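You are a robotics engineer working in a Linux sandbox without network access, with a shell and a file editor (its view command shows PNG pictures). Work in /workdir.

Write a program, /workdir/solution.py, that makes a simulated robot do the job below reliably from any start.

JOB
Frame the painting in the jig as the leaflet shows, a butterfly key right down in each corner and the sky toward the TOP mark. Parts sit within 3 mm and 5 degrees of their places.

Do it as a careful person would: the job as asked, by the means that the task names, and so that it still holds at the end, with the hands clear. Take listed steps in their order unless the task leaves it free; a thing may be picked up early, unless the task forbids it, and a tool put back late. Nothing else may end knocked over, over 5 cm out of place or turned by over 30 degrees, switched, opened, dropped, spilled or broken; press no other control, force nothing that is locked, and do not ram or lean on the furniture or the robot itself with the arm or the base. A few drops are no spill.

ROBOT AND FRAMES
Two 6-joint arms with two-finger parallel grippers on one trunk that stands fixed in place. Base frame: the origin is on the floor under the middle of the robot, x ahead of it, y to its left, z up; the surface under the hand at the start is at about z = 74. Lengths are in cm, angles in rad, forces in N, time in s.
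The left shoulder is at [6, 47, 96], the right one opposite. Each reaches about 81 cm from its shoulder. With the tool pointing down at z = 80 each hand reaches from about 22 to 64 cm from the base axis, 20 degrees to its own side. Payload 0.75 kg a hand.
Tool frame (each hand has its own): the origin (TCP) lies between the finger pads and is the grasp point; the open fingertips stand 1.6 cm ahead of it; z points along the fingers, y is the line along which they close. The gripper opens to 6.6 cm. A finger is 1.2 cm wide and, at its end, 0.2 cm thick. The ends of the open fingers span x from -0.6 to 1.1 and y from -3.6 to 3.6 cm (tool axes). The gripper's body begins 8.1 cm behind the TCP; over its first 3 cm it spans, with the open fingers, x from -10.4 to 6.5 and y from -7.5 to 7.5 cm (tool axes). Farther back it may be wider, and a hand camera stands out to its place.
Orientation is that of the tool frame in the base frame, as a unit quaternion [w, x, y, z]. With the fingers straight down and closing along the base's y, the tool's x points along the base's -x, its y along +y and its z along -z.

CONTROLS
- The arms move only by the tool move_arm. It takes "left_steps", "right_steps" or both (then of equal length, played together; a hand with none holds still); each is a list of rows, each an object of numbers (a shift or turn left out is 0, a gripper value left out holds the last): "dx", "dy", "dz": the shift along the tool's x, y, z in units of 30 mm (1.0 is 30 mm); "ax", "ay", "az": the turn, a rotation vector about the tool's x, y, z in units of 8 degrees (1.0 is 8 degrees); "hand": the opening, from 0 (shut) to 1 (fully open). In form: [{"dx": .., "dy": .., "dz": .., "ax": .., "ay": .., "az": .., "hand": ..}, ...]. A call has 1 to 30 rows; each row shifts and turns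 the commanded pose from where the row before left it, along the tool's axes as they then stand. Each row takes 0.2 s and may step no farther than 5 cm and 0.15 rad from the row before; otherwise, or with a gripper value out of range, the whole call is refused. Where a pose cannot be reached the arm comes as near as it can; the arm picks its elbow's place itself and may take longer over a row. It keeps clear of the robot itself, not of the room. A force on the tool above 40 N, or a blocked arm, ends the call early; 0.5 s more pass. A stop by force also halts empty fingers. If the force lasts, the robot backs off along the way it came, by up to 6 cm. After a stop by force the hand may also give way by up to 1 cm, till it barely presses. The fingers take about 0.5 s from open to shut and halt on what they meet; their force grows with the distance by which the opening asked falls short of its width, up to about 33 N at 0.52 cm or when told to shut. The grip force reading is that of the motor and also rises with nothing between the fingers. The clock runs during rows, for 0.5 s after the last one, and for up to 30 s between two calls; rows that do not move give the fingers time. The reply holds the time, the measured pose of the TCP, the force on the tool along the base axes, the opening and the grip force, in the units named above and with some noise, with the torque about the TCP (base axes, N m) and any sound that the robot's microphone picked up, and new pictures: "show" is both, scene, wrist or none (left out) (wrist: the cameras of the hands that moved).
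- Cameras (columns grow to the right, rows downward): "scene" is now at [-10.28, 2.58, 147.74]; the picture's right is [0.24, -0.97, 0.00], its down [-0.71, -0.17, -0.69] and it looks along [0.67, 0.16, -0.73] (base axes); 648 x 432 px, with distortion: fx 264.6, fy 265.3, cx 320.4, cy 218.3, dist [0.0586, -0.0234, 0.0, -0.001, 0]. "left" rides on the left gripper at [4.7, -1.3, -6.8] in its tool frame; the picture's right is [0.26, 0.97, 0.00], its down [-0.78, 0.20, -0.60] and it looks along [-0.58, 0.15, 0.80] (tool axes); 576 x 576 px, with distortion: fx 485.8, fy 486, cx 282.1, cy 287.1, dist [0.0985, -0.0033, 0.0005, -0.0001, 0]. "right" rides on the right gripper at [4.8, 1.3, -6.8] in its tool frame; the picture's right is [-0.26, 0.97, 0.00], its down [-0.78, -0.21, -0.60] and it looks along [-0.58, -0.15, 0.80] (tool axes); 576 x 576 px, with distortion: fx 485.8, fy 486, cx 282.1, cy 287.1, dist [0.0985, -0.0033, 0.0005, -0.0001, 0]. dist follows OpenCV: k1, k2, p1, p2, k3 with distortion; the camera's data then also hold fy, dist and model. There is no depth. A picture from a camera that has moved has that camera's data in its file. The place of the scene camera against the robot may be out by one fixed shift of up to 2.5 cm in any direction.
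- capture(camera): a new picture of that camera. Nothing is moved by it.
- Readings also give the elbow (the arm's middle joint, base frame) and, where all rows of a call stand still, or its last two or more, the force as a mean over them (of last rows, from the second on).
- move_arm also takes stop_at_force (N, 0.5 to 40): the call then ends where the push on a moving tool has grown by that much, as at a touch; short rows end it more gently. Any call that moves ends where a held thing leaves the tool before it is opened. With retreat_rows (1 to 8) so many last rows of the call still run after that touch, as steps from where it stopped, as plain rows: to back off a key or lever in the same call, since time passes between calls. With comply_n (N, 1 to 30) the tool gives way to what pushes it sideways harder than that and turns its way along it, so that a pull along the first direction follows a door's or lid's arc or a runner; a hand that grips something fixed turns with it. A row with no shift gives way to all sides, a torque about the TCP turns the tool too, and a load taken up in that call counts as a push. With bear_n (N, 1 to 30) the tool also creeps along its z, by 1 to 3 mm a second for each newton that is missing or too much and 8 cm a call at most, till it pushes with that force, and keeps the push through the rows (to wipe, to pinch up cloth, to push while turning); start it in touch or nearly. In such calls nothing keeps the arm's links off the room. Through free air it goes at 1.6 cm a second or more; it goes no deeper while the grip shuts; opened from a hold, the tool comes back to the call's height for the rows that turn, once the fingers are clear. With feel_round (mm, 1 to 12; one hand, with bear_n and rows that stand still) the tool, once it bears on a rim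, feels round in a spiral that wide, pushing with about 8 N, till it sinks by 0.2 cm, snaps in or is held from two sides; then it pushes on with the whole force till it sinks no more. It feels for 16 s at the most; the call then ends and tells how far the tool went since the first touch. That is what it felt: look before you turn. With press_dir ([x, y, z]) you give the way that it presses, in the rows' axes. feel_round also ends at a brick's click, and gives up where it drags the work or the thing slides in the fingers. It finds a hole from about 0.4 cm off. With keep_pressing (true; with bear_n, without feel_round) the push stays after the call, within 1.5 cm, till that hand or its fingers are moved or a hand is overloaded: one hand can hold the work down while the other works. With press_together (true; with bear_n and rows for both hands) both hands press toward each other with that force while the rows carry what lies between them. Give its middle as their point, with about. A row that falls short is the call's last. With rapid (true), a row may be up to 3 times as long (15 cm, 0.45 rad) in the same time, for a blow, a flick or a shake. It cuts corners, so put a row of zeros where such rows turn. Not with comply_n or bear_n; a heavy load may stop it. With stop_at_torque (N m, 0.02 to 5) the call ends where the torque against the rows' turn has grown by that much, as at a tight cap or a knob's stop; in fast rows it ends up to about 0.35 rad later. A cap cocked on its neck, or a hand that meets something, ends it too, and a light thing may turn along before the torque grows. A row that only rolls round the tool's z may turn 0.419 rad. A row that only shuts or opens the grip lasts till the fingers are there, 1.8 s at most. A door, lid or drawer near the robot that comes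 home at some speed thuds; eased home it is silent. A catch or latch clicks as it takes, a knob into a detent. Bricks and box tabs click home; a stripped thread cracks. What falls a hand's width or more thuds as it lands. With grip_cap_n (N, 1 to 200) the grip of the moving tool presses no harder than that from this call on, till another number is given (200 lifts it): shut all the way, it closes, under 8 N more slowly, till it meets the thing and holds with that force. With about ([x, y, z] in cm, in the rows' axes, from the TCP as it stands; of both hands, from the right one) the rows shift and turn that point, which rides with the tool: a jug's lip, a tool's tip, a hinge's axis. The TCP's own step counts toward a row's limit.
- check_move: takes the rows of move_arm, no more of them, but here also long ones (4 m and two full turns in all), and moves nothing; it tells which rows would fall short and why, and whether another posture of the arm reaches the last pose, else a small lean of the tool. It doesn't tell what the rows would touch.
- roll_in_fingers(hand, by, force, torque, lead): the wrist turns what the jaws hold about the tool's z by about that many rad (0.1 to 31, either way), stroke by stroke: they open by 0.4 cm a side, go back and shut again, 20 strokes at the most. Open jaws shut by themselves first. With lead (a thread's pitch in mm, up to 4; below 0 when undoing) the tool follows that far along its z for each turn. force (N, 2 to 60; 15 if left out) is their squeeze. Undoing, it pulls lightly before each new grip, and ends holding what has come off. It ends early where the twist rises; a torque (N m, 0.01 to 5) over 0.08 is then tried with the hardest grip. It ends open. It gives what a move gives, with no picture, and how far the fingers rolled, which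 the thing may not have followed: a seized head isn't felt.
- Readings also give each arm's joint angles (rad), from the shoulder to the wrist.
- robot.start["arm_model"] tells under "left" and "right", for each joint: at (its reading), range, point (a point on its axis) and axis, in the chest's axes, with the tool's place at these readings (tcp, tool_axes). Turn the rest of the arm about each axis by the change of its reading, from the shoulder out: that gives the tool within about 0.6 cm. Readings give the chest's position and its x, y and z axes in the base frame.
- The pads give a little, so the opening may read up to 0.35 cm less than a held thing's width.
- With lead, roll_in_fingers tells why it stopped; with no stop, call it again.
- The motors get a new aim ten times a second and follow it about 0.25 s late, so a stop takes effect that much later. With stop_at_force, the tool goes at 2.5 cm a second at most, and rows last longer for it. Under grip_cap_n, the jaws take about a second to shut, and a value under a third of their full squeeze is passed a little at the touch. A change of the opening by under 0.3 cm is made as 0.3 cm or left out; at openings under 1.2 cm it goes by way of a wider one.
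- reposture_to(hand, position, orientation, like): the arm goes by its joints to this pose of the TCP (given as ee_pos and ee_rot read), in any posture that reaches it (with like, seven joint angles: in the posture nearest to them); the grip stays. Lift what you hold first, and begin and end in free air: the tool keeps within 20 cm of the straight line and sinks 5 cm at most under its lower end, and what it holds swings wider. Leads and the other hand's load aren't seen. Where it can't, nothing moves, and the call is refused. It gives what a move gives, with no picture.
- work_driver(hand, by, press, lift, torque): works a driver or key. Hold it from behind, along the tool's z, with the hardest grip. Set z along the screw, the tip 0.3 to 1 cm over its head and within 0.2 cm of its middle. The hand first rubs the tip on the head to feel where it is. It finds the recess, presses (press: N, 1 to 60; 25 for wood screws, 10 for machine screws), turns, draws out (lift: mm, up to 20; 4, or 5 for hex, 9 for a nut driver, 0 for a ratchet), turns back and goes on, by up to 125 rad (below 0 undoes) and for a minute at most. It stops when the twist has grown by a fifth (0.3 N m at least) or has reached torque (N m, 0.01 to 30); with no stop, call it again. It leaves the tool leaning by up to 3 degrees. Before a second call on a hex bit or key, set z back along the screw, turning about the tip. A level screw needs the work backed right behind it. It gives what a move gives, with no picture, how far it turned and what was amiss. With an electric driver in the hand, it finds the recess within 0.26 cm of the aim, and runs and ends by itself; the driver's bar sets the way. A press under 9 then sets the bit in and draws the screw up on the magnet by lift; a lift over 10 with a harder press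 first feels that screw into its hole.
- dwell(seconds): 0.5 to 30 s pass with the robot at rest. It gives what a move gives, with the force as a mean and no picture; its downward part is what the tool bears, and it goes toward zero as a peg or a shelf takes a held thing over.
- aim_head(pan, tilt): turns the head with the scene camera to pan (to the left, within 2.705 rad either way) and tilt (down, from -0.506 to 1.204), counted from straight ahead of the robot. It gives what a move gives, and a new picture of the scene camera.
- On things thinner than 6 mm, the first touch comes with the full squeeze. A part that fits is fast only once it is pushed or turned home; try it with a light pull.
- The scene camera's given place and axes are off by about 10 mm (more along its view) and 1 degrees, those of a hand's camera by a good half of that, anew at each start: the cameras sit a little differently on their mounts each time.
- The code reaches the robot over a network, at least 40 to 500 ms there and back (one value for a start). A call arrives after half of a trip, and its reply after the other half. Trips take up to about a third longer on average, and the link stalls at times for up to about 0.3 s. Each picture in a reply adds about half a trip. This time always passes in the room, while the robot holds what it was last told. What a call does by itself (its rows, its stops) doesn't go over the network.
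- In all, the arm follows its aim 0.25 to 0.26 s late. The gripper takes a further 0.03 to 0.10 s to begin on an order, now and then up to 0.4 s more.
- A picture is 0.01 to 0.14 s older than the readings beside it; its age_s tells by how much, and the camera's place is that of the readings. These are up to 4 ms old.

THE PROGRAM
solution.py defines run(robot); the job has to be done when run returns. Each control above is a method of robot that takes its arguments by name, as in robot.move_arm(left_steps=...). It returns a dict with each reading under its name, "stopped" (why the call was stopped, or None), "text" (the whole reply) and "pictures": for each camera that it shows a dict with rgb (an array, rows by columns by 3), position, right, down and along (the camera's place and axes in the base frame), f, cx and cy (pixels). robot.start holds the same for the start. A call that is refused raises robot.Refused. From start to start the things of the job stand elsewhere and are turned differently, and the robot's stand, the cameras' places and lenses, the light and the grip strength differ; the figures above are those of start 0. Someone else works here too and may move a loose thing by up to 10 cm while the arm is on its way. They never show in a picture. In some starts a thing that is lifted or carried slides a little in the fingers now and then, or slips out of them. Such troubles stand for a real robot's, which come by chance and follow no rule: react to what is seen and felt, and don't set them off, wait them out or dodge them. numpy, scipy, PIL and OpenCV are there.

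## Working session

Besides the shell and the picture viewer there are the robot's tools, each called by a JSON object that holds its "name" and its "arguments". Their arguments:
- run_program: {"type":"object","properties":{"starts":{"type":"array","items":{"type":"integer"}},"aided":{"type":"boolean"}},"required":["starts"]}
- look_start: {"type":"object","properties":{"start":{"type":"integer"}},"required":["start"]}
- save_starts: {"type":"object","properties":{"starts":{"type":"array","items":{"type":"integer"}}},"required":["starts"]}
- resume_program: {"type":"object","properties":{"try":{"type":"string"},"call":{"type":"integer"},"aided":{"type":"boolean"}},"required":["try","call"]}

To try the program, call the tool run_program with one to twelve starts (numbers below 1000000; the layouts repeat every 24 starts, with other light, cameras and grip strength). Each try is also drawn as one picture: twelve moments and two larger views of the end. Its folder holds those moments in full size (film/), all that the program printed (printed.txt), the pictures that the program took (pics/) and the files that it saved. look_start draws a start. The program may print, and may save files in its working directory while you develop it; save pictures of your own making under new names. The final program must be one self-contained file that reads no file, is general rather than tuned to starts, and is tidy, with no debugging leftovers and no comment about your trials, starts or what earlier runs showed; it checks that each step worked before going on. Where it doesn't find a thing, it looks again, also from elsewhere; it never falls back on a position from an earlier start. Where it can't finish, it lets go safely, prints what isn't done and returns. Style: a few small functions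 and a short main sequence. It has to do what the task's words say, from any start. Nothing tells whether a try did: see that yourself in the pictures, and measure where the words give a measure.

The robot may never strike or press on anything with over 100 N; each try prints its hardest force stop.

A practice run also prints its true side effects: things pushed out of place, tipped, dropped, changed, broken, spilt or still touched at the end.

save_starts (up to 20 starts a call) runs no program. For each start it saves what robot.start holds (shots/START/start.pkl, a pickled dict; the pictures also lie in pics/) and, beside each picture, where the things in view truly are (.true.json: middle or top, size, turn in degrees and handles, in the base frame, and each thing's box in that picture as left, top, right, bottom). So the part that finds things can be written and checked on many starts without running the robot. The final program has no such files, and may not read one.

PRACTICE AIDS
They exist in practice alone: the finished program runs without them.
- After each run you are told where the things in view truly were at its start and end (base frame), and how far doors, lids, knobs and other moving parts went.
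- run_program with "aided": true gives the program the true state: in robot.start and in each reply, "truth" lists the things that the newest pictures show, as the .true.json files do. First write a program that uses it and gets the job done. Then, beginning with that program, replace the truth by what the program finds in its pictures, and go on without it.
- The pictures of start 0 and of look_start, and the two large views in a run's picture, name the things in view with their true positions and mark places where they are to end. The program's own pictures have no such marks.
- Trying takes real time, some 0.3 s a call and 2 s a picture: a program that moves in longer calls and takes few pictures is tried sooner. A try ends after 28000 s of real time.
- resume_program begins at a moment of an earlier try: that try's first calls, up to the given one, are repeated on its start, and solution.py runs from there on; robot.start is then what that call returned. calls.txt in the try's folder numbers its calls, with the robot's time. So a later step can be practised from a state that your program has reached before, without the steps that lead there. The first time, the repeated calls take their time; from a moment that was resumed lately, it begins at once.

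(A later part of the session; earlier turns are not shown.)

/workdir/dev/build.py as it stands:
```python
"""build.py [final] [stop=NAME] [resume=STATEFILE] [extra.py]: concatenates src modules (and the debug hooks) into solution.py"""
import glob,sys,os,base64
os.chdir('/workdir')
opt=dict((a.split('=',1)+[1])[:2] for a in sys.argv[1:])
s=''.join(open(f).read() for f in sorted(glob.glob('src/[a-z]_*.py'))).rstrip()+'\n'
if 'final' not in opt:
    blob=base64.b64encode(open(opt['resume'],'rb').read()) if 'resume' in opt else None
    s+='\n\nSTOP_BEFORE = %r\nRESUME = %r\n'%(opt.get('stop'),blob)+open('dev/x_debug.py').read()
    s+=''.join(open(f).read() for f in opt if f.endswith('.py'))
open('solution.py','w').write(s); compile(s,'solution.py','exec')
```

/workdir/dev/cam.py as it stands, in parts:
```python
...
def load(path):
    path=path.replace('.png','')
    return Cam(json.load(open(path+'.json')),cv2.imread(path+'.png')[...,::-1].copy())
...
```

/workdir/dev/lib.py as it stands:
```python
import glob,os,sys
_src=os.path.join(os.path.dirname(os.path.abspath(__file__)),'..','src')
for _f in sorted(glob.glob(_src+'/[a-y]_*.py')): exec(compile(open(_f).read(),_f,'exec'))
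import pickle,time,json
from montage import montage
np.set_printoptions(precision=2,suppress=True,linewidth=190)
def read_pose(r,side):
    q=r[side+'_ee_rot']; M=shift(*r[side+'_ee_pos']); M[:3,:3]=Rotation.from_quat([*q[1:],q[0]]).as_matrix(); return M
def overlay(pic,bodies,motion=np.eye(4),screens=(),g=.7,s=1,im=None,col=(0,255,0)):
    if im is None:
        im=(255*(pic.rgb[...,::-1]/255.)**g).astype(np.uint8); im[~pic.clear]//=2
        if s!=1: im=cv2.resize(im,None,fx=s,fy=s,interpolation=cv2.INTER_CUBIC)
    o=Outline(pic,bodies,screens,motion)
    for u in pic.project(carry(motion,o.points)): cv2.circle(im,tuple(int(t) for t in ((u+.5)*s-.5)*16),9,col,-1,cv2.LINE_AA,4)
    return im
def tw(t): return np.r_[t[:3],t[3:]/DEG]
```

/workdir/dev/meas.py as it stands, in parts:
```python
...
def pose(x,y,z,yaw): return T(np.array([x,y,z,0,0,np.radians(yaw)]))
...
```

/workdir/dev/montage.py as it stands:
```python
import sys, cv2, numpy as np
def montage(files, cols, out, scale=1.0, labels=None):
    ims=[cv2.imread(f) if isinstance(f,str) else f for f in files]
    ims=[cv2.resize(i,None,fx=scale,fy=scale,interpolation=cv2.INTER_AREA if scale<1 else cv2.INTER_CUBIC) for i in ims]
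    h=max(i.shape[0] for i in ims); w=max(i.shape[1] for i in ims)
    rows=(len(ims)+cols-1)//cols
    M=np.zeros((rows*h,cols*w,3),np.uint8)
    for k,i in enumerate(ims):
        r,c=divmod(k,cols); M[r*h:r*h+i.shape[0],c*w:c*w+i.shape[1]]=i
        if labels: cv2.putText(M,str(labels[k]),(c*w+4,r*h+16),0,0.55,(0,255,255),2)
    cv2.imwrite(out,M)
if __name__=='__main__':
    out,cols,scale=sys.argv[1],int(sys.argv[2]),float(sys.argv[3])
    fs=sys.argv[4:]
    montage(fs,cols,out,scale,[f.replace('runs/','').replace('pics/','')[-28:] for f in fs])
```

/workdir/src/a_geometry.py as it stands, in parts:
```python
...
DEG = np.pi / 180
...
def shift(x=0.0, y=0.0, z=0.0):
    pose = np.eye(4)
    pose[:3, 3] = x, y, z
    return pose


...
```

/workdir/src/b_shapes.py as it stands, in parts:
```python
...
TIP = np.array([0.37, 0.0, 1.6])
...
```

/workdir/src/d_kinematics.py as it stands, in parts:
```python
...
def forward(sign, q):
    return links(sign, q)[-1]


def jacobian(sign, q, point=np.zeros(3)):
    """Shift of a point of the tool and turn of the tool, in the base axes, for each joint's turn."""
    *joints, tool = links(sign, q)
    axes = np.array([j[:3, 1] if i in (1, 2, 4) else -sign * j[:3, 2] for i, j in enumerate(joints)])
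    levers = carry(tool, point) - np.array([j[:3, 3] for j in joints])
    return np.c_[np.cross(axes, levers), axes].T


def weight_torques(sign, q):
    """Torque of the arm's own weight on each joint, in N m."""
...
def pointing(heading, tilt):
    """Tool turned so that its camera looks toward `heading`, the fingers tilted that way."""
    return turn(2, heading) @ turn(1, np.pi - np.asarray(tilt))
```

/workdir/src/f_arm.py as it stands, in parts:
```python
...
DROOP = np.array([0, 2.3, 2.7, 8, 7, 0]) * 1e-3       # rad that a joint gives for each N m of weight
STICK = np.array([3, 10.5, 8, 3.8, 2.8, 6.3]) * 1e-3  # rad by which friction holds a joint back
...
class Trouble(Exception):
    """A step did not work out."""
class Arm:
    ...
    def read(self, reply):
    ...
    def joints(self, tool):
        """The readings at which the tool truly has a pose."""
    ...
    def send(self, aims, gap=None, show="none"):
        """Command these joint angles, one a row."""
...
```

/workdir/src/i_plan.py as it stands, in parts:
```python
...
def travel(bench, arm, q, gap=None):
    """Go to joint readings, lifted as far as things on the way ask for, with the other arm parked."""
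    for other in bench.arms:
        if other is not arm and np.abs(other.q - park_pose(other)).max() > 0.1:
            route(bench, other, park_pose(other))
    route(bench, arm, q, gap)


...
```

View /workdir/dev/m.png

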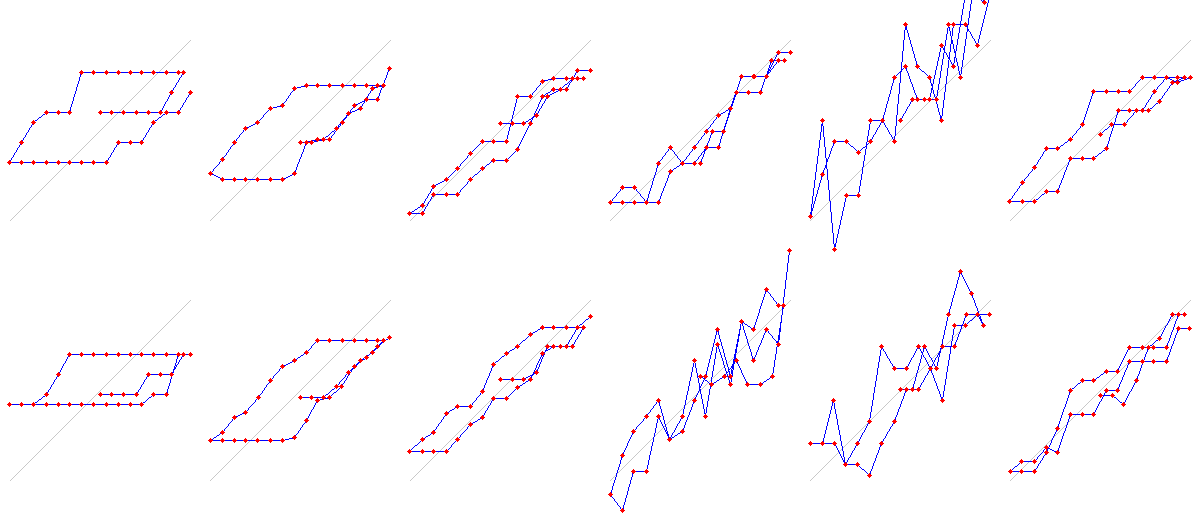

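```bash
cd /workdir/dev; cat > t_fine2.py <<'E'
from lib import *
L=pickle.load(open('../runs/011_start12/fine.pkl','rb'))
for n in (0,1):
    R=[l for l in L if l[0]=='loop%d'%n or l[0]=='step%d'%n or l[0]=='wait%d'%n]
    E=np.array([l[1]-l[2]+DROOP*weight_torques(1,l[2]) for l in R])*1000
    T=np.array([-jacobian(1,l[2]).T@np.r_[l[3]/100,l[4]] for l in R])
    for j in range(6):
        k,b=np.polyfit(E[:,j],T[:,j],1); print(n,j,'kp %.0f b %.2f res %.3f sdT %.2f sdE %.1f'%(k*1000,b,np.std(T[:,j]-k*E[:,j]-b),T[:,j].std(),E[:,j].std()))
    if n==0:
        for l,e,t in list(zip(R,E,T))[8:40]: print(e.round(0),t.round(2),((l[2]-R[0][2])*1000).round(0))
E
python3 t_fine2.py
```

```text
0 0 kp 12 b 0.05 res 0.267 sdT 0.27 sdE 4.6
0 1 kp 44 b -0.14 res 0.354 sdT 0.66 sdE 12.5
0 2 kp -2 b -0.05 res 0.585 sdT 0.58 sdE 5.6
0 3 kp 24 b -0.01 res 0.108 sdT 0.12 sdE 2.1
0 4 kp 76 b 0.22 res 0.389 sdT 0.46 sdE 3.2
0 5 kp 8 b -0.00 res 0.036 sdT 0.05 sdE 5.1
[ 2. 12.  7.  1. -8.  5.] [-0.1  -0.22 -0.85 -0.01 -0.6  -0.01] [ 4. 20. 12. 13. 14. 12.]
[ 1.  7.  4.  2. -7.  3.] [-0.14 -0.45 -1.38 -0.03 -0.95  0.  ] [ 4. 20. 12. 11. 12. 12.]
[-0.  3.  0. -0. -1.  0.] [-0.11 -0.43 -0.16 -0.04  0.06  0.01] [ 4. 20. 12. 11.  5. 12.]
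[-2. -1. -2. -2. -4. -2.] [-0.14 -0.12 -0.22 -0.04 -0.15  0.01] [ 4. 20. 11. 11.  7. 12.]
[-3. -5. -1.  1. -0. -2.] [ 0.03 -0.72 -0.45  0.01 -0.03 -0.  ] [ 4. 20.  7.  7.  2.  9.]
[-4. -9. -4.  0. -1. -4.] [ 0.17 -0.2   0.1   0.02  0.16 -0.03] [ 4. 20.  7.  6.  2.  9.]
[ -5. -14.   5.   1.  -5.  -7.] [-0.54 -0.5   0.36 -0.22  0.52 -0.03] [ 4. 20. -5.  4.  5.  9.]
[ -6. -17.   1.   1.  -6.  -9.] [-0.   -0.33  0.39 -0.04  0.47 -0.02] [ 4. 19. -5.  2.  4.  9.]
[ -8. -15.  -2.   2.  -3.  -5.] [ 0.29 -0.59  0.4   0.04  0.63 -0.07] [ 4. 13. -5.  0.  0.  2.]
[ -5. -18.  -2.  -2.  -2.  -4.] [ 0.07 -0.67 -0.38  0.07  0.03 -0.04] [ 0. 12. -8.  2. -2. -1.]
[ -6. -17.  -1.  -1.  -2.  -5.] [ 0.05 -0.71  0.3  -0.08  0.57 -0.06] [  0.   7. -12.   0.  -3.  -3.]
[ -7. -19.  -1.   2.  -4.  -7.] [ 0.15 -1.41 -0.52  0.08  0.17 -0.05] [  0.   5. -15.  -5.  -2.  -3.]
[ -7. -19.  -2.  -1.  -5.  -6.] [-0.17 -1.21 -0.56 -0.09  0.06 -0.05] [ -1.   0. -17.  -3.  -2.  -7.]
[ -7. -17.  -0.  -3.  -3.  -5.] [ 0.33 -0.73  0.06  0.06  0.38 -0.09] [ -3.  -6. -22.  -3.  -5. -10.]
[ -6. -16.  -2.  -2.   0.  -4.] [-0.61 -0.42  0.47 -0.27  0.58 -0.06] [ -5. -11. -24.  -5.  -9. -14.]
[ -5. -10.   2.  -1.  -8.  -1.] [ 0.13 -0.44 -0.06  0.01  0.2  -0.03] [ -5. -13. -24.  -5.   0. -14.]
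[-3. -6. -0.  1.  5.  1.] [-0.03  0.24  1.53 -0.16  1.22 -0.08] [ -5. -13. -19.  -5. -12. -14.]
[-2. -1.  3.  2.  1.  2.] [0.44 0.3  1.08 0.09 0.77 0.02] [ -5. -13. -19.  -5.  -7. -12.]
[-1.  3.  6.  4.  2.  4.] [-0.02  0.45  0.91 -0.07  0.58 -0.  ] [ -5. -13. -19.  -5.  -7. -12.]
[ 0.  7.  5.  1. -3. -0.] [ 0.06 -0.22 -0.99  0.08 -0.74  0.05] [ -5. -13. -15.  -1.   0.  -5.]
[ 1. 11.  6.  2. -2.  2.] [-0.06  0.11 -0.66  0.05 -0.63  0.07] [ -5. -13. -12.   0.   0.  -5.]
[ 3. 13.  7.  3.  1.  5.] [-0.18  0.7   0.54 -0.1   0.1   0.01] [ -5. -11. -10.   0.  -2.  -5.]
[ 4.  6. 10.  3. -9.  5.] [ 0.5  -0.2  -1.41  0.28 -1.1   0.07] [ -5.   0. -10.   2.   9.  -3.]
[ 3. 10. 10.  4. -4. -0.] [ 0.16  0.65 -0.05  0.05 -0.31  0.05] [-3.  1. -7.  2.  5.  5.]
[ 4. 14.  6.  1. -2.  2.] [-0.02  0.53  0.42  0.06  0.08  0.03] [-3.  1.  0.  7.  4.  5.]
[ 5. 12.  2. -2.  3.  5.] [ 0.19  0.25 -0.27  0.13 -0.32  0.05] [-3.  7.  7. 11.  0.  5.]
[ 5. 10.  3. -0. -5.  3.] [-0.44 -0.47 -1.28 -0.12 -0.87  0.03] [-1. 13.  9. 11.  9.  9.]
[ 5. 12.  7.  2. -4.  3.] [ 0.06  0.39  0.1   0.02 -0.06  0.04] [ 0. 15.  9. 11.  9. 12.]
[ 6. 17.  5.  0. -1.  6.] [-0.2   0.74  0.56 -0.05  0.07  0.04] [ 0. 15. 14. 14.  7. 11.]
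[ 5. 10.  8.  2. -5.  8.] [ 0.18 -0.01 -0.59  0.1  -0.46 -0.01] [ 2. 26. 14. 14. 12. 12.]
[ 5. 10.  8.  2. -5.  8.] [-0.16  0.06 -0.57 -0.03 -0.51  0.04] [ 2. 26. 14. 14. 12. 12.]
[ 5. 10.  8.  2. -5.  8.] [ 0.03  0.01 -0.64  0.08 -0.56  0.05] [ 2. 26. 14. 14. 12. 12.]
1 0 kp 18 b 0.04 res 0.276 sdT 0.29 sdE 4.7
1 1 kp 69 b -0.15 res 0.328 sdT 0.88 sdE 11.8
1 2 kp 65 b 0.02 res 0.444 sdT 0.57 sdE 5.5
1 3 kp 6 b -0.00 res 0.074 sdT 0.08 sdE 4.1
1 4 kp 33 b 0.08 res 0.159 sdT 0.18 sdE 2.8
1 5 kp 5 b -0.01 res 0.042 sdT 0.05 sdE 4.8
```

```bash
cd /workdir; cat > dev/x_fine.py <<'E'
def fill(bench, place):
    L = []
    arm = bench.arms[0]
    def rec(tag, aims):
        r = arm.send(aims); L.append((tag, aims[-1].copy(), arm.q.copy(), arm.force.copy(), np.array(r['left_ft_torque']), r['clock']))
    T = shift(*bench.jig.pose[:3, 3] + (0, 0, 5)) @ pointing(0, -10 * DEG) @ shift(*-TIP)
    q = arm.joints(T); travel(bench, arm, q, 0)
    e = np.eye(6) * 1e-3
    def ramp(tag, step, n, rows=1):
        for i in range(n): rec(tag, [arm.aim + step * (k + 1) / rows for k in range(rows)] + [arm.aim + step] * 2)
    ramp('still', 0 * e[0], 2)
    ramp('tiny', 0.02 * e[2], 10)
    ramp('j5', 3 * e[5], 10)
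    ramp('j0', 2 * e[0], 10)
    ramp('j4', 2 * e[4], 14)
    ramp('j2', 2 * e[2], 14)
    ramp('j1', -2 * e[1], 20)
    ramp('all5', -0.4 * STICK, 12, 5)
    ramp('big', 12 * e[1] - 8 * e[2], 3, 1)
    ramp('big', -12 * e[1] + 8 * e[2], 5, 1)
    pickle.dump(L, open('fine.pkl', 'wb'))
    raise Trouble('done')
E
python3 dev/build.py resume=runs/008_start12/state_141.pkz dev/x_fine.py
```

```text
(no output)
```

{"name": "resume_program", "arguments": {"try": "008_start12", "call": 141}}

```text
start 12: the program ran to its end; ended at 370 s after 103 calls; force stops 0; side effects: none; picture: runs/012_start12/film.png
truly, at the start (base frame, cm): walnut rail middle [30.1, 24.8, 74.9], turned 8.0 degrees; butterfly key middle [57.7, -1.5, 74.8], turned 54.0 degrees; walnut rail middle [29.5, 35.1, 74.9], turned 14.0 degrees; butterfly key middle [48.6, -18.4, 74.8], turned -110.0 degrees; walnut rail middle [36.3, 47.3, 74.9], turned 5.0 degrees; butterfly key middle [52.7, -7.0, 74.8], turned 71.0 degrees; walnut rail middle [49.0, 31.3, 74.9], turned -124.0 degrees; butterfly key middle [51.7, -26.0, 74.8], turned 60.0 degrees; barn panel middle [32.5, -25.0, 75.0], turned -44.0 degrees; spruce panel middle [34.6, -12.6, 75.0], turned -102.0 degrees; floor slat middle [30.7, 54.3, 74.7], turned -1.0 degrees; floor slat middle [30.7, 60.9, 74.7], turned 1.0 degrees; carrier end middle [46.0, 60.5, 81.5], turned -180.0 degrees; floor slat middle [30.7, 67.5, 74.7], turned 0.0 degrees
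truly, at the end (base frame, cm): walnut rail middle [47.2, 8.0, 76.1], turned 90.0 degrees; butterfly key middle [57.7, -1.5, 74.8], turned 54.0 degrees; walnut rail middle [29.5, 35.1, 74.9], turned 14.0 degrees; butterfly key middle [48.6, -18.4, 74.8], turned -110.0 degrees; walnut rail middle [36.3, 47.3, 74.9], turned 5.0 degrees; butterfly key middle [52.7, -7.0, 74.8], turned 71.0 degrees; walnut rail middle [33.2, 8.0, 76.1], turned -90.0 degrees; butterfly key middle [51.7, -26.0, 74.8], turned 60.0 degrees; barn panel middle [32.5, -25.0, 75.0], turned -44.0 degrees; spruce panel middle [34.6, -12.6, 75.0], turned -102.0 degrees; floor slat middle [30.7, 54.3, 74.7], turned -1.0 degrees; floor slat middle [30.7, 60.9, 74.7], turned 1.0 degrees; carrier end middle [46.0, 60.5, 81.5], turned -180.0 degrees; floor slat middle [30.7, 67.5, 74.7], turned 0.0 degrees; bit holder middle [26.7, 75.5, 74.8], turned 0.0 degrees; handle key middle [28.1, 84.2, 77.3], turned 0.0 degrees
Stopped: done
```

```bash
cd /workdir/dev; cat > t_fine3.py <<'E'
from lib import *
L=pickle.load(open(sorted(glob.glob('../runs/*/fine.pkl'))[-1],'rb'))
last=None
for l in L:
    T=-jacobian(1,l[2]).T@np.r_[l[3]/100,l[4]]
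    f=lambda v,s='%4.0f':''.join(s%x for x in v)
    print(l[0][:4].ljust(4),f((l[2]-L[0][2])*1000),' |',f((l[1]-l[2]+DROOP*weight_torques(1,l[2]))*1000),' |',f(T[[1,2,4]],'%5.1f'))
E
python3 t_fine3.py
```

```text
stil    0   0   0   0   0   0  |   -5   9   1   3  -6   0  |  -0.5 -1.8 -1.3
stil    0   0   0   0   0   0  |   -5   9   1   3  -6   0  |  -1.1 -2.0 -1.2
tiny    0   0   0   0   0   0  |   -5   9   1   3  -6   0  |  -0.6 -1.6 -1.1
tiny    0   0  -2   0   0   0  |   -5   9   3   3  -6   0  |  -0.2 -1.2 -1.0
tiny    0   0  -2   0   1   0  |   -5   9   3   3  -7   0  |  -0.5 -1.2 -0.8
tiny    0   2  -2   0   1   0  |   -5   7   3   3  -7   0  |  -0.1 -1.0 -0.8
tiny    0   2  -2   0   1   2  |   -5   7   3   3  -7  -2  |  -0.4 -1.4 -1.0
tiny    0   2  -4   0   1   2  |   -5   7   5   3  -7  -2  |  -0.6 -1.2 -0.8
tiny    0   2  -4   0   1   2  |   -5   7   5   3  -7  -2  |   0.2 -0.6 -0.7
tiny    0   2  -4   0   1   2  |   -5   7   5   3  -7  -2  |  -0.7 -1.1 -0.7
tiny    0   2  -4   0   1   2  |   -5   7   5   3  -7  -2  |   0.2 -0.6 -0.6
tiny    0   2  -4   0   1   2  |   -5   7   5   3  -7  -2  |  -0.0 -0.7 -0.6
j5      0   2  -5   0   1   2  |   -5   7   6   3  -7   1  |  -0.2 -0.7 -0.5
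j5      0   3  -5   0   1   2  |   -5   6   6   3  -7   4  |   0.1 -0.5 -0.5
j5      0   3  -5   0  -4   2  |   -5   6   6   3  -2   7  |  -0.0  0.2  0.2
j5     -1   3  -4   3  -4   7  |   -4   6   5  -0  -2   5  |   0.7  0.2 -0.1
j5     -1   3  -4   5  -4   7  |   -4   6   5  -2  -2   8  |   0.1 -0.1 -0.2
j5     -1   3  -4   5  -4   7  |   -4   6   5  -2  -2  11  |   0.1 -0.1 -0.1
j5     -1   3  -4  -2  -4  21  |   -4   6   5   5  -2   0  |  -0.1 -0.2 -0.1
j5     -1   3  -4  -2  -4  21  |   -4   6   5   5  -2   3  |   0.8  0.4 -0.0
j5     -1   3  -4   1   0  21  |   -4   6   5   2  -6   6  |  -0.1 -0.5 -0.4
j5     -1   3  -4   1   0  23  |   -4   6   5   2  -6   7  |   0.2 -0.2 -0.3
j0     -1   3  -4   1  -2  24  |   -2   6   5   2  -4   6  |  -0.5 -0.8 -0.5
j0     -1   3  -5   1  -2  26  |    0   6   6   2  -4   4  |   0.7  0.1 -0.3
j0     -1   5  -5   1  -2  28  |    2   4   6   2  -4   2  |  -0.3 -0.4 -0.2
j0     -1   5  -5   1  -2  30  |    4   4   6   2  -4   0  |   0.7  0.8  0.3
j0      2   5  -5   1  -4  31  |    3   4   6   2  -2  -1  |  -0.0  0.3  0.3
j0      4   5  -4   1  -4  31  |    3   4   5   2  -2  -1  |   0.7  0.7  0.2
j0      6   5  -4   1  -4  31  |    3   4   5   2  -2  -1  |   0.1  0.4  0.3
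j0      6   5  -4   1  -5  31  |    5   4   5   2  -1  -1  |   0.1  0.3  0.2
j0      9   5  -4   0  -5  31  |    4   4   5   3  -1  -1  |  -0.2 -0.6 -0.4
j0     11   5  -4   0  -5  31  |    4   4   5   3  -1  -1  |   0.7  0.8  0.4
j4     11   5  -4   0  -5  31  |    4   4   5   3   1  -1  |   0.3  0.5  0.2
j4     11   5   0   0  -7  31  |    4   4   1   3   5  -1  |   1.1  1.6  0.9
j4     11   5   0   1  -2  31  |    4   4   1   2   2  -1  |  -0.1 -0.3 -0.2
j4     11   5   0   1  -2  31  |    4   4   1   2   4  -1  |  -0.4 -0.6 -0.3
j4     13   5   0   1  -2  31  |    2   4   1   2   6  -1  |   0.5  0.6  0.3
j4     13   5   0   1  -2  31  |    2   4   1   2   8  -1  |   0.4  0.6  0.3
j4     13   5   0   3   8  30  |    2   4   1  -0  -0   0  |  -0.4 -0.0  0.1
j4     13   5   0   3   8  30  |    2   4   1  -0   2   0  |   0.3  0.0 -0.1
j4     13   5   0   3   8  30  |    2   4   1  -0   4   0  |   0.0 -0.0 -0.0
j4     13   5   3   3   5  30  |    2   4  -2  -0   9   0  |   0.5  1.3  0.9
j4     13   5   3   3   5  30  |    2   4  -2  -0  11   0  |   0.1  0.8  0.7
j4     13   5   5   1   8  30  |    2   4  -4   2  10   0  |   0.0  0.4  0.4
j4     13   5   5   0  15  30  |    2   4  -4   3   4   0  |   0.4  0.1 -0.1
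j4     13   5   5   0  15  30  |    2   4  -4   3   6   0  |   0.5  0.8  0.4
j2     13   5   5   0  15  31  |    2   4  -2   3   6  -1  |   0.3  0.9  0.6
j2     13   5   5   3  22  31  |    2   4  -0  -0  -1  -1  |   0.3  0.3  0.1
j2     13   5   5   3  22  31  |    2   4   2  -0  -1  -1  |   0.2  0.3  0.1
j2     13   5   7   3  19  31  |    2   4   2  -0   2  -1  |   0.6  1.2  0.7
j2     13   5  10   3  17  31  |    2   4   1  -0   4  -1  |   1.0  1.5  0.9
j2     14   5  14   3  12  31  |    1   4  -1  -0   9  -1  |   0.3  1.1  0.8
j2     14   5  14   3  28  31  |    1   4   1  -0  -7  -1  |  -0.6 -1.5 -1.0
j2     14   5  14   3  28  31  |    1   4   3  -0  -7  -1  |  -0.8 -1.6 -1.0
j2     14   5  14   3  22  31  |    1   4   5  -0  -1  -1  |   0.8  0.7  0.2
j2     14   5  14   3  22  31  |    1   4   7  -0  -1  -1  |   0.2  0.4  0.2
j2     14   5  16   3  21  31  |    1   4   7  -0   0  -1  |   0.6  1.0  0.5
j2     14   5  24   3  15  31  |    1   4   1  -0   6  -1  |   1.0  1.3  0.6
j2     14   5  24   3  19  30  |    1   4   3  -0   2   0  |  -0.2  0.1  0.2
j2     14   5  24   3  19  30  |    1   4   5  -0   2   0  |   0.4  0.9  0.5
j1     14   5  24   3  19  30  |    1   2   5  -0   2   0  |   0.3  0.8  0.5
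j1     14   5  26   3  19  30  |    1  -0   3  -0   2   0  |   0.7  1.1  0.6
j1     14   5  26   1  24  30  |    1  -2   3   2  -3   0  |  -0.8 -0.5  0.0
j1     14   5  24   1  22  30  |    1  -4   5   2  -1   0  |   0.4  0.8  0.5
j1     14   5  26   1  22  30  |    1  -6   3   2  -1   0  |  -0.4  0.2  0.4
j1     14   3  24   1  26  30  |    1  -6   5   2  -5   0  |  -0.2 -0.1  0.0
j1     14   3  24   1  29  30  |    1  -8   5   2  -8   0  |  -0.6 -0.6 -0.2
j1     14   3  24   3  28  30  |    1 -10   5  -0  -7   0  |   0.1  0.6  0.5
j1     14   3  24   3  28  30  |    1 -12   5  -0  -7   0  |  -0.5  0.2  0.4
j1     14   3  24   1  19  30  |    1 -14   5   2   2   0  |   0.4  1.7  1.3
j1     14   2  24   1  19  30  |    1 -15   5   2   2   0  |  -0.2  1.1  1.1
j1     14   0  24   1  22  31  |    1 -15   5   2  -1  -1  |   0.2  1.1  0.9
j1     16   0  24   1  26  31  |   -1 -17   5   2  -5  -1  |  -1.1 -0.3  0.3
j1     16  -2  24   1  28  31  |   -1 -17   5   2  -7  -1  |  -0.6  0.2  0.5
j1     16  -5  23   0  28  31  |   -1 -16   6   3  -7  -1  |  -0.4  0.9  1.0
j1     16  -7  23   0  29  31  |   -1 -16   6   3  -8  -1  |  -1.5 -0.7  0.1
j1     16 -12  23   1  21  31  |   -1 -13   6   2   0  -1  |   0.5  2.2  1.7
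j1     16 -12  24   1  21  31  |   -1 -15   5   2   0  -1  |   0.5  1.6  1.2
j1     16 -14  24   1  26  31  |   -1 -15   5   2  -5  -1  |  -1.1  0.0  0.6
j1     16 -16  24   0  28  31  |   -1 -15   5   3  -7  -1  |  -0.8  0.6  0.9
all5   16 -21  23   0  26  31  |   -2 -14   3   1  -6  -3  |  -0.6  0.5  0.7
all5   16 -23  17  -2  26  31  |   -3 -17   6   2  -7  -6  |  -0.7  0.0  0.4
all5   16 -26  16  -2  24  30  |   -4 -18   3   0  -6  -7  |  -0.8 -0.5  0.0
all5   14 -32  10  -4  19  28  |   -3 -16   6   1  -2  -8  |   0.1  1.4  1.2
all5   14 -37  10  -7  21  28  |   -5 -15   3   2  -5 -10  |  -1.5 -0.9 -0.0
all5   14 -40   9  -7  19  19  |   -6 -16   1   1  -4  -4  |  -0.8  0.1  0.5
all5   11 -42   2  -7  19  16  |   -4 -19   5  -1  -5  -3  |  -0.1  1.0  0.8
all5   11 -54   7 -11  10  14  |   -5 -11  -3   2   3  -4  |  -1.0 -0.1  0.4
all5    9 -54   5 -11  14  12  |   -4 -15  -4  -0  -2  -4  |  -1.0 -0.8 -0.2
all5    7 -60   2 -16   8   7  |   -4 -13  -5   3   3  -2  |  -0.3  1.1  1.1
all5    6 -63   2 -13   3   5  |   -4 -14  -8  -1   7  -2  |  -0.7  0.6  0.9
all5    6 -65  -7 -14  14   3  |   -5 -17  -2  -2  -5  -3  |  -1.1 -0.7 -0.0
big     6 -67  -7 -14   8   3  |   -5  -3 -10  -2   1  -3  |  -0.9 -1.0 -0.5
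big     4 -67  -9 -14   0   3  |   -3   9 -16  -2   9  -3  |  -0.3 -0.7 -0.4
big     4 -54 -30 -14   8   2  |   -3   9  -3  -2   1  -2  |  -0.3 -1.3 -1.1
big     4 -54 -18 -14  -5   2  |   -3  -3  -7  -2  14  -2  |   0.5  1.8  1.3
big     4 -54 -18 -14   0   2  |   -3 -15   1  -2   9  -2  |   0.2  1.7  1.4
big     4 -63 -16 -14   7   2  |   -3 -19   7  -2   2  -2  |  -0.0  1.6  1.5
big     4 -82   2 -14   3   2  |   -3 -12  -3  -2   6  -2  |  -0.6  0.2  0.5
big     4 -93   9 -14   1   2  |   -3 -13  -2  -2   8  -2  |   0.4  2.1  1.6
```

```bash
cd /workdir/dev; cat > t_fine4.py <<'E'
from lib import *
L=pickle.load(open(sorted(glob.glob('../runs/*/fine.pkl'))[-1],'rb'))
E=np.array([l[1]-l[2]+DROOP*weight_torques(1,l[2]) for l in L])*1000
W=np.array([np.r_[l[3],l[4]] for l in L]); A=np.c_[E,np.ones(len(E))]
c=np.linalg.lstsq(A,W,rcond=None)[0]; np.set_printoptions(precision=3); print(c.T); print((W-A@c).std(0),W.std(0))
Q=np.array([l[2] for l in L]); J=jacobian(1,Q[0],TIP); print(J[:3].round(1))
D=np.diff(Q,axis=0)*1000
print(np.corrcoef(D[10:85].T).round(2))
E
python3 t_fine4.py
```

```text
[[ 0.083 -0.158  0.267  0.067  0.367  0.068  0.067]
 [ 0.009  0.165 -0.28  -0.012 -0.419 -0.03  -0.128]
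 [-0.011  0.101  0.071 -0.05   0.031 -0.004 -0.334]
 [ 0.002  0.001  0.002 -0.003  0.002 -0.002 -0.009]
 [ 0.003  0.     0.002 -0.003  0.003 -0.001  0.005]
 [ 0.    -0.002 -0.002 -0.002  0.001 -0.002 -0.008]]
[1.022 1.098 0.572 0.035 0.038 0.028] [2.353 2.523 1.097 0.039 0.043 0.039]
[[-39.6 -10.8 -21.9 -14.3 -15.3  -0. ]
 [-34.   11.2  22.8 -15.1  15.   -0.4]
 [  0.  -52.1 -26.    2.7   2.3   0. ]]
[[ 1.    0.25  0.15 -0.01  0.02 -0.01]
 [ 0.25  1.    0.4   0.2   0.15  0.24]
 [ 0.15  0.4   1.    0.15 -0.14  0.08]
 [-0.01  0.2   0.15  1.    0.14 -0.4 ]
 [ 0.02  0.15 -0.14  0.14  1.    0.02]
 [-0.01  0.24  0.08 -0.4   0.02  1.  ]]
```

```bash
cd /workdir; cat > dev/x_fine.py <<'E'
def fill(bench, place):
    L = []
    arm = bench.arms[0]
    def log(tag, r): L.append((tag, arm.aim.copy(), arm.q.copy(), arm.force.copy(), np.array(r['left_ft_torque']), r['clock']))
    T = shift(*bench.jig.pose[:3, 3] + (0, 0, 7)) @ pointing(0, -10 * DEG) @ shift(*-TIP)
    q = arm.joints(T); travel(bench, arm, q, 0)
    e = np.eye(6) * 1e-3
    for tag, wig in (('plai', 0), ('w20', 20), ('w40', 40)):
        for i in range(14):
            a = arm.aim + 2.5 * e[2]
            r = arm.send([a + wig * e[5], a, a, a]); log(tag, r)
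    print(r['text'])
    for i in range(14):
        arm.aim = arm.aim + 2.5 * e[2]; pose = forward(1, arm.aim)
        r = arm.robot.reposture_to(hand='left', position=pose[:3, 3].tolist(), like=np.insert(arm.aim, 2, 0).tolist(), orientation=np.roll(Rotation.from_matrix(pose[:3, :3]).as_quat(), 1).tolist())
        arm.read(r); log('repo', r)
    print(r['text'], L[-1][-1] - L[-2][-1])
    pickle.dump(L, open('fine.pkl', 'wb'))
    raise Trouble('done')
E
python3 dev/build.py resume=runs/008_start12/state_141.pkz dev/x_fine.py
```

```text
(no output)
```

{"name": "resume_program", "arguments": {"try": "008_start12", "call": 141}}

```text
start 12: the program ran to its end; ended at 309 s after 59 calls; force stops 0; side effects: none; picture: runs/013_start12/film.png
truly, at the start (base frame, cm): walnut rail middle [30.1, 24.8, 74.9], turned 8.0 degrees; butterfly key middle [57.7, -1.5, 74.8], turned 54.0 degrees; walnut rail middle [29.5, 35.1, 74.9], turned 14.0 degrees; butterfly key middle [48.6, -18.4, 74.8], turned -110.0 degrees; walnut rail middle [36.3, 47.3, 74.9], turned 5.0 degrees; butterfly key middle [52.7, -7.0, 74.8], turned 71.0 degrees; walnut rail middle [49.0, 31.3, 74.9], turned -124.0 degrees; butterfly key middle [51.7, -26.0, 74.8], turned 60.0 degrees; barn panel middle [32.5, -25.0, 75.0], turned -44.0 degrees; spruce panel middle [34.6, -12.6, 75.0], turned -102.0 degrees; floor slat middle [30.7, 54.3, 74.7], turned -1.0 degrees; floor slat middle [30.7, 60.9, 74.7], turned 1.0 degrees; carrier end middle [46.0, 60.5, 81.5], turned -180.0 degrees; floor slat middle [30.7, 67.5, 74.7], turned 0.0 degrees
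truly, at the end (base frame, cm): walnut rail middle [47.2, 8.0, 76.1], turned 90.0 degrees; butterfly key middle [57.7, -1.5, 74.8], turned 54.0 degrees; walnut rail middle [29.5, 35.1, 74.9], turned 14.0 degrees; butterfly key middle [48.6, -18.4, 74.8], turned -110.0 degrees; walnut rail middle [36.3, 47.3, 74.9], turned 5.0 degrees; butterfly key middle [52.7, -7.0, 74.8], turned 71.0 degrees; walnut rail middle [33.2, 8.0, 76.1], turned -90.0 degrees; butterfly key middle [51.7, -26.0, 74.8], turned 60.0 degrees; barn panel middle [32.5, -25.0, 75.0], turned -44.0 degrees; spruce panel middle [34.6, -12.6, 75.0], turned -102.0 degrees; floor slat middle [30.7, 54.3, 74.7], turned -1.0 degrees; floor slat middle [30.7, 60.9, 74.7], turned 1.0 degrees; carrier end middle [46.0, 60.5, 81.5], turned -180.0 degrees; floor slat middle [30.7, 67.5, 74.7], turned 0.0 degrees; bit holder middle [26.7, 75.5, 74.8], turned 0.0 degrees; handle key middle [28.1, 84.2, 77.3], turned 0.0 degrees
clock: 292.4
left_ee_pos: [38.62, 9.61, 81.23]
left_ee_rot: [-0.109, -0.004, 0.994, 0.024]
left_contact_force: [1.3, -0.2, 0.3]
left_mean force: [0.63, -0.98, 0.44]
left_ft_torque: [-0.01, -0.02, 0.07]
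left_finger_gap: 0.0
left_finger_force: 20.3
left_joint angles: [0.805, 0.803, 0.0, 1.175, 0.127, 1.354, 0.773]
left_elbow: [23.8, 28.49, 112.52]
right_ee_pos: [25.71, -50.04, 102.07]
right_ee_rot: [0.001, 0.0, 1.0, 0.0]
right_contact_force: [0.5, 0.6, -0.4]
right_mean force: [-0.19, -0.21, 0.02]
right_ft_torque: [0.03, 0.02, 0.01]
right_finger_gap: 6.6
right_finger_force: 0.0
right_joint angles: [-0.152, -0.527, 0.0, 2.194, 0.0, 1.473, -0.154]
right_elbow: [-3.79, -45.49, 124.9]
left joints allow a turn about the tool's z of: [3.665, -2.269]
chest position: [-0.01, -0.01, 96.01]
chest axes: [[1.0, 0.0, 0.0], [0.0, 1.0, 0.0], [0.0, 0.0, 1.0]]
head pan, tilt: [-0.002, 0.848]
clock: 303.8
left_ee_pos: [37.82, 10.44, 80.14]
left_ee_rot: [-0.121, 0.0, 0.992, 0.035]
left_contact_force: [3.1, -3.2, -0.5]
left_ft_torque: [-0.01, 0.07, 0.02]
left_finger_gap: 0.0
left_finger_force: 20.4
left_joint angles: [0.803, 0.803, 0.0, 1.218, 0.127, 1.344, 0.761]
left_elbow: [23.9, 28.49, 112.51]
right_ee_pos: [25.71, -50.04, 102.07]
right_ee_rot: [0.001, 0.0, 1.0, 0.0]
right_contact_force: [0.2, -1.3, -0.1]
right_ft_torque: [-0.02, 0.03, -0.01]
right_finger_gap: 6.6
right_finger_force: 0.0
right_joint angles: [-0.152, -0.527, 0.0, 2.194, 0.0, 1.473, -0.154]
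right_elbow: [-3.79, -45.49, 124.9]
chest position: [-0.01, -0.01, 96.01]
chest axes: [[1.0, 0.0, 0.0], [0.0, 1.0, 0.0], [0.0, 0.0, 1.0]]
head pan, tilt: [-0.002, 0.848] 0.8000000000000114
Stopped: done
```

```bash
cd /workdir/dev; python3 t_fine3.py
```

```text
plai    0   0   0   0   0   0  |   -5   9   4   3  -6   8  |   0.5 -0.0 -0.3
plai    0   0   0   0   0   0  |   -5   9   6   3  -6   8  |   0.4 -0.1 -0.3
plai    0   0   4   0  -7   0  |   -5   9   5   3   1   8  |   0.7  1.0  0.5
plai    0   0  14   3 -12   0  |   -5   9  -3   0   6   8  |   0.4  0.0 -0.1
plai    0   0  13   3  -3   4  |   -5   9   1   0  -4   4  |   0.3  0.1 -0.0
plai    0   2  14   3  -9   4  |   -5   7   2   0   3   4  |   0.4  0.8  0.5
plai    0   2  14   3  -3   5  |   -5   7   5   0  -4   3  |   0.5 -0.5 -0.6
plai    0   2  14   3  -3   5  |   -5   7   7   0  -4   3  |   0.3 -0.1 -0.2
plai    0   2  21   3  -9   5  |   -5   7   3   0   2   3  |   0.6  1.1  0.6
plai    0   2  21   3   0   7  |   -5   7   5   0  -7   1  |  -0.4 -1.0 -0.7
plai   -1   2  21   3   0   7  |   -4   7   8   0  -7   1  |   0.2  0.1 -0.0
plai   -1   2  23   3  -5   7  |   -4   7   8   0  -2   1  |   0.3  0.6  0.3
plai   -1   2  32   3 -12   7  |   -4   7   2   0   5   1  |   0.5  0.9  0.6
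plai   -1   2  32   2  -3   7  |   -4   7   4   1  -4   1  |  -0.2 -0.4 -0.2
w20    -1   2  34   5  -9  14  |   -4   7   5  -2   2  -6  |   0.8  0.2 -0.1
w20    -1   3  34   3   0  16  |   -4   6   7   0  -7  -8  |   0.1  0.1 -0.0
w20    -1   3  37   7  -5  16  |   -4   6   7  -4  -2  -8  |   0.4 -0.0 -0.2
w20    -1   3  39   5  -3  11  |   -4   6   7  -2  -4  -3  |   0.2  0.4  0.3
w20    -1   3  39   3   2  12  |   -4   6  10   0  -9  -4  |  -0.0 -0.8 -0.6
w20    -1   3  44   5  -3  12  |   -4   6   7  -2  -4  -4  |  -0.2 -0.1  0.0
w20    -1   3  44   2  -3  11  |   -4   6  10   1  -4  -3  |   1.1  0.9  0.3
w20    -1   5  44   3   2   9  |   -4   4  12   0  -9  -1  |   0.2 -0.3 -0.4
w20    -1   5  51   5  -2  14  |   -4   4   8  -2  -5  -6  |   0.3 -0.0 -0.2
w20    -1   5  54   3   2  14  |   -4   4   7   0  -9  -6  |  -0.3 -0.9 -0.6
w20    -1   5  54   2   0  14  |   -4   4  10   1  -7  -6  |   0.2 -0.1 -0.2
w20    -1   5  56   5  -2  14  |   -4   4  10  -2  -5  -6  |  -0.0  0.1  0.1
w20    -1   5  58   3  -2  11  |   -4   4  11   0  -5  -3  |   0.4  0.4  0.2
w20    -1   5  58   5   2  11  |   -4   4  13  -2  -9  -3  |   0.2  0.1 -0.1
w40    -1   5  61   3   4  14  |   -4   4  13   0 -11  -6  |   0.6  0.7  0.3
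w40    -1   5  61   3   0  18  |   -4   4  15   0  -7 -10  |   0.4  0.4  0.2
w40    -1   5  67   0   0  16  |   -4   4  11   3  -7  -8  |   0.3  0.6  0.4
w40    -1   5  70   2  -3  14  |   -4   4  11   1  -4  -6  |   0.5  0.8  0.5
w40    -1   5  70   2   0  14  |   -4   4  13   1  -7  -6  |   0.2 -0.2 -0.2
w40    -1   7  70   3   4  12  |   -4   2  16   0 -11  -4  |   0.6  0.6  0.3
w40    -1   7  77   3   2  16  |   -4   2  11   0  -9  -8  |  -0.5 -0.7 -0.4
w40    -1   7  81   2  -3  19  |   -4   2  10   1  -4 -11  |   0.3  0.2  0.1
w40    -1   7  82   3  -5  12  |   -4   2  11   0  -2  -4  |   0.5  1.0  0.6
w40    -1   7  82   3   2  16  |   -4   2  14   0  -9  -8  |  -0.0 -0.2 -0.2
w40    -1   7  86   3   2  18  |   -4   2  12   0  -9 -10  |   0.0 -0.5 -0.4
w40    -1   7  86   3   7  14  |   -4   2  15   0 -14  -6  |  -0.4 -1.2 -0.8
w40    -1   7  89   3   7  11  |   -4   2  14   0 -14  -3  |  -0.6 -1.3 -0.8
w40    -1   7  95   3  -2  21  |   -4   2  11   0  -5 -13  |   0.3  0.4  0.2
repo   -1   7 100   3  -5  11  |   -4   2   8   0  -2  -3  |   0.4  0.5  0.3
repo   -1   7 103   3  -5  11  |   -4   1   8   0  -2  -3  |   0.7  1.2  0.7
repo   -1   7 107   3  -9  11  |   -4   1   6   0   2  -3  |   0.4  0.9  0.5
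repo   -1   7 112   3 -14   9  |   -4   1   4   0   7  -1  |   0.7  1.2  0.6
repo   -3   7 114   7 -12   9  |   -2   1   4  -4   5  -1  |   0.0  0.4  0.4
repo   -3   7 117   7 -12   9  |   -2   1   4  -4   5  -1  |   0.6  1.2  0.7
repo   -3   7 123   5 -16   9  |   -2   1   0  -2   9  -1  |   0.8  1.3  0.7
repo   -3   7 123   3   0   9  |   -2   1   3   0  -7  -1  |  -0.6 -1.4 -0.9
repo   -3   7 121   3   2   9  |   -2   1   7   0  -9  -1  |   0.4  0.0 -0.2
repo   -3   7 121   3  -5   9  |   -2   1  10   0  -2  -1  |   0.2  0.9  0.6
repo   -3   7 123   3  -7   9  |   -2   1  10   0  -0  -1  |   0.3  0.8  0.5
repo   -3   7 133   3 -12   9  |   -2   1   3   0   5  -1  |   0.4  0.9  0.6
repo   -3   7 138   5 -10   9  |   -2   1  -0  -2   3  -1  |  -0.2  0.0  0.1
repo   -3   7 138   3 -12   9  |   -2   1   2   0   5  -1  |   0.4  1.3  0.8
```

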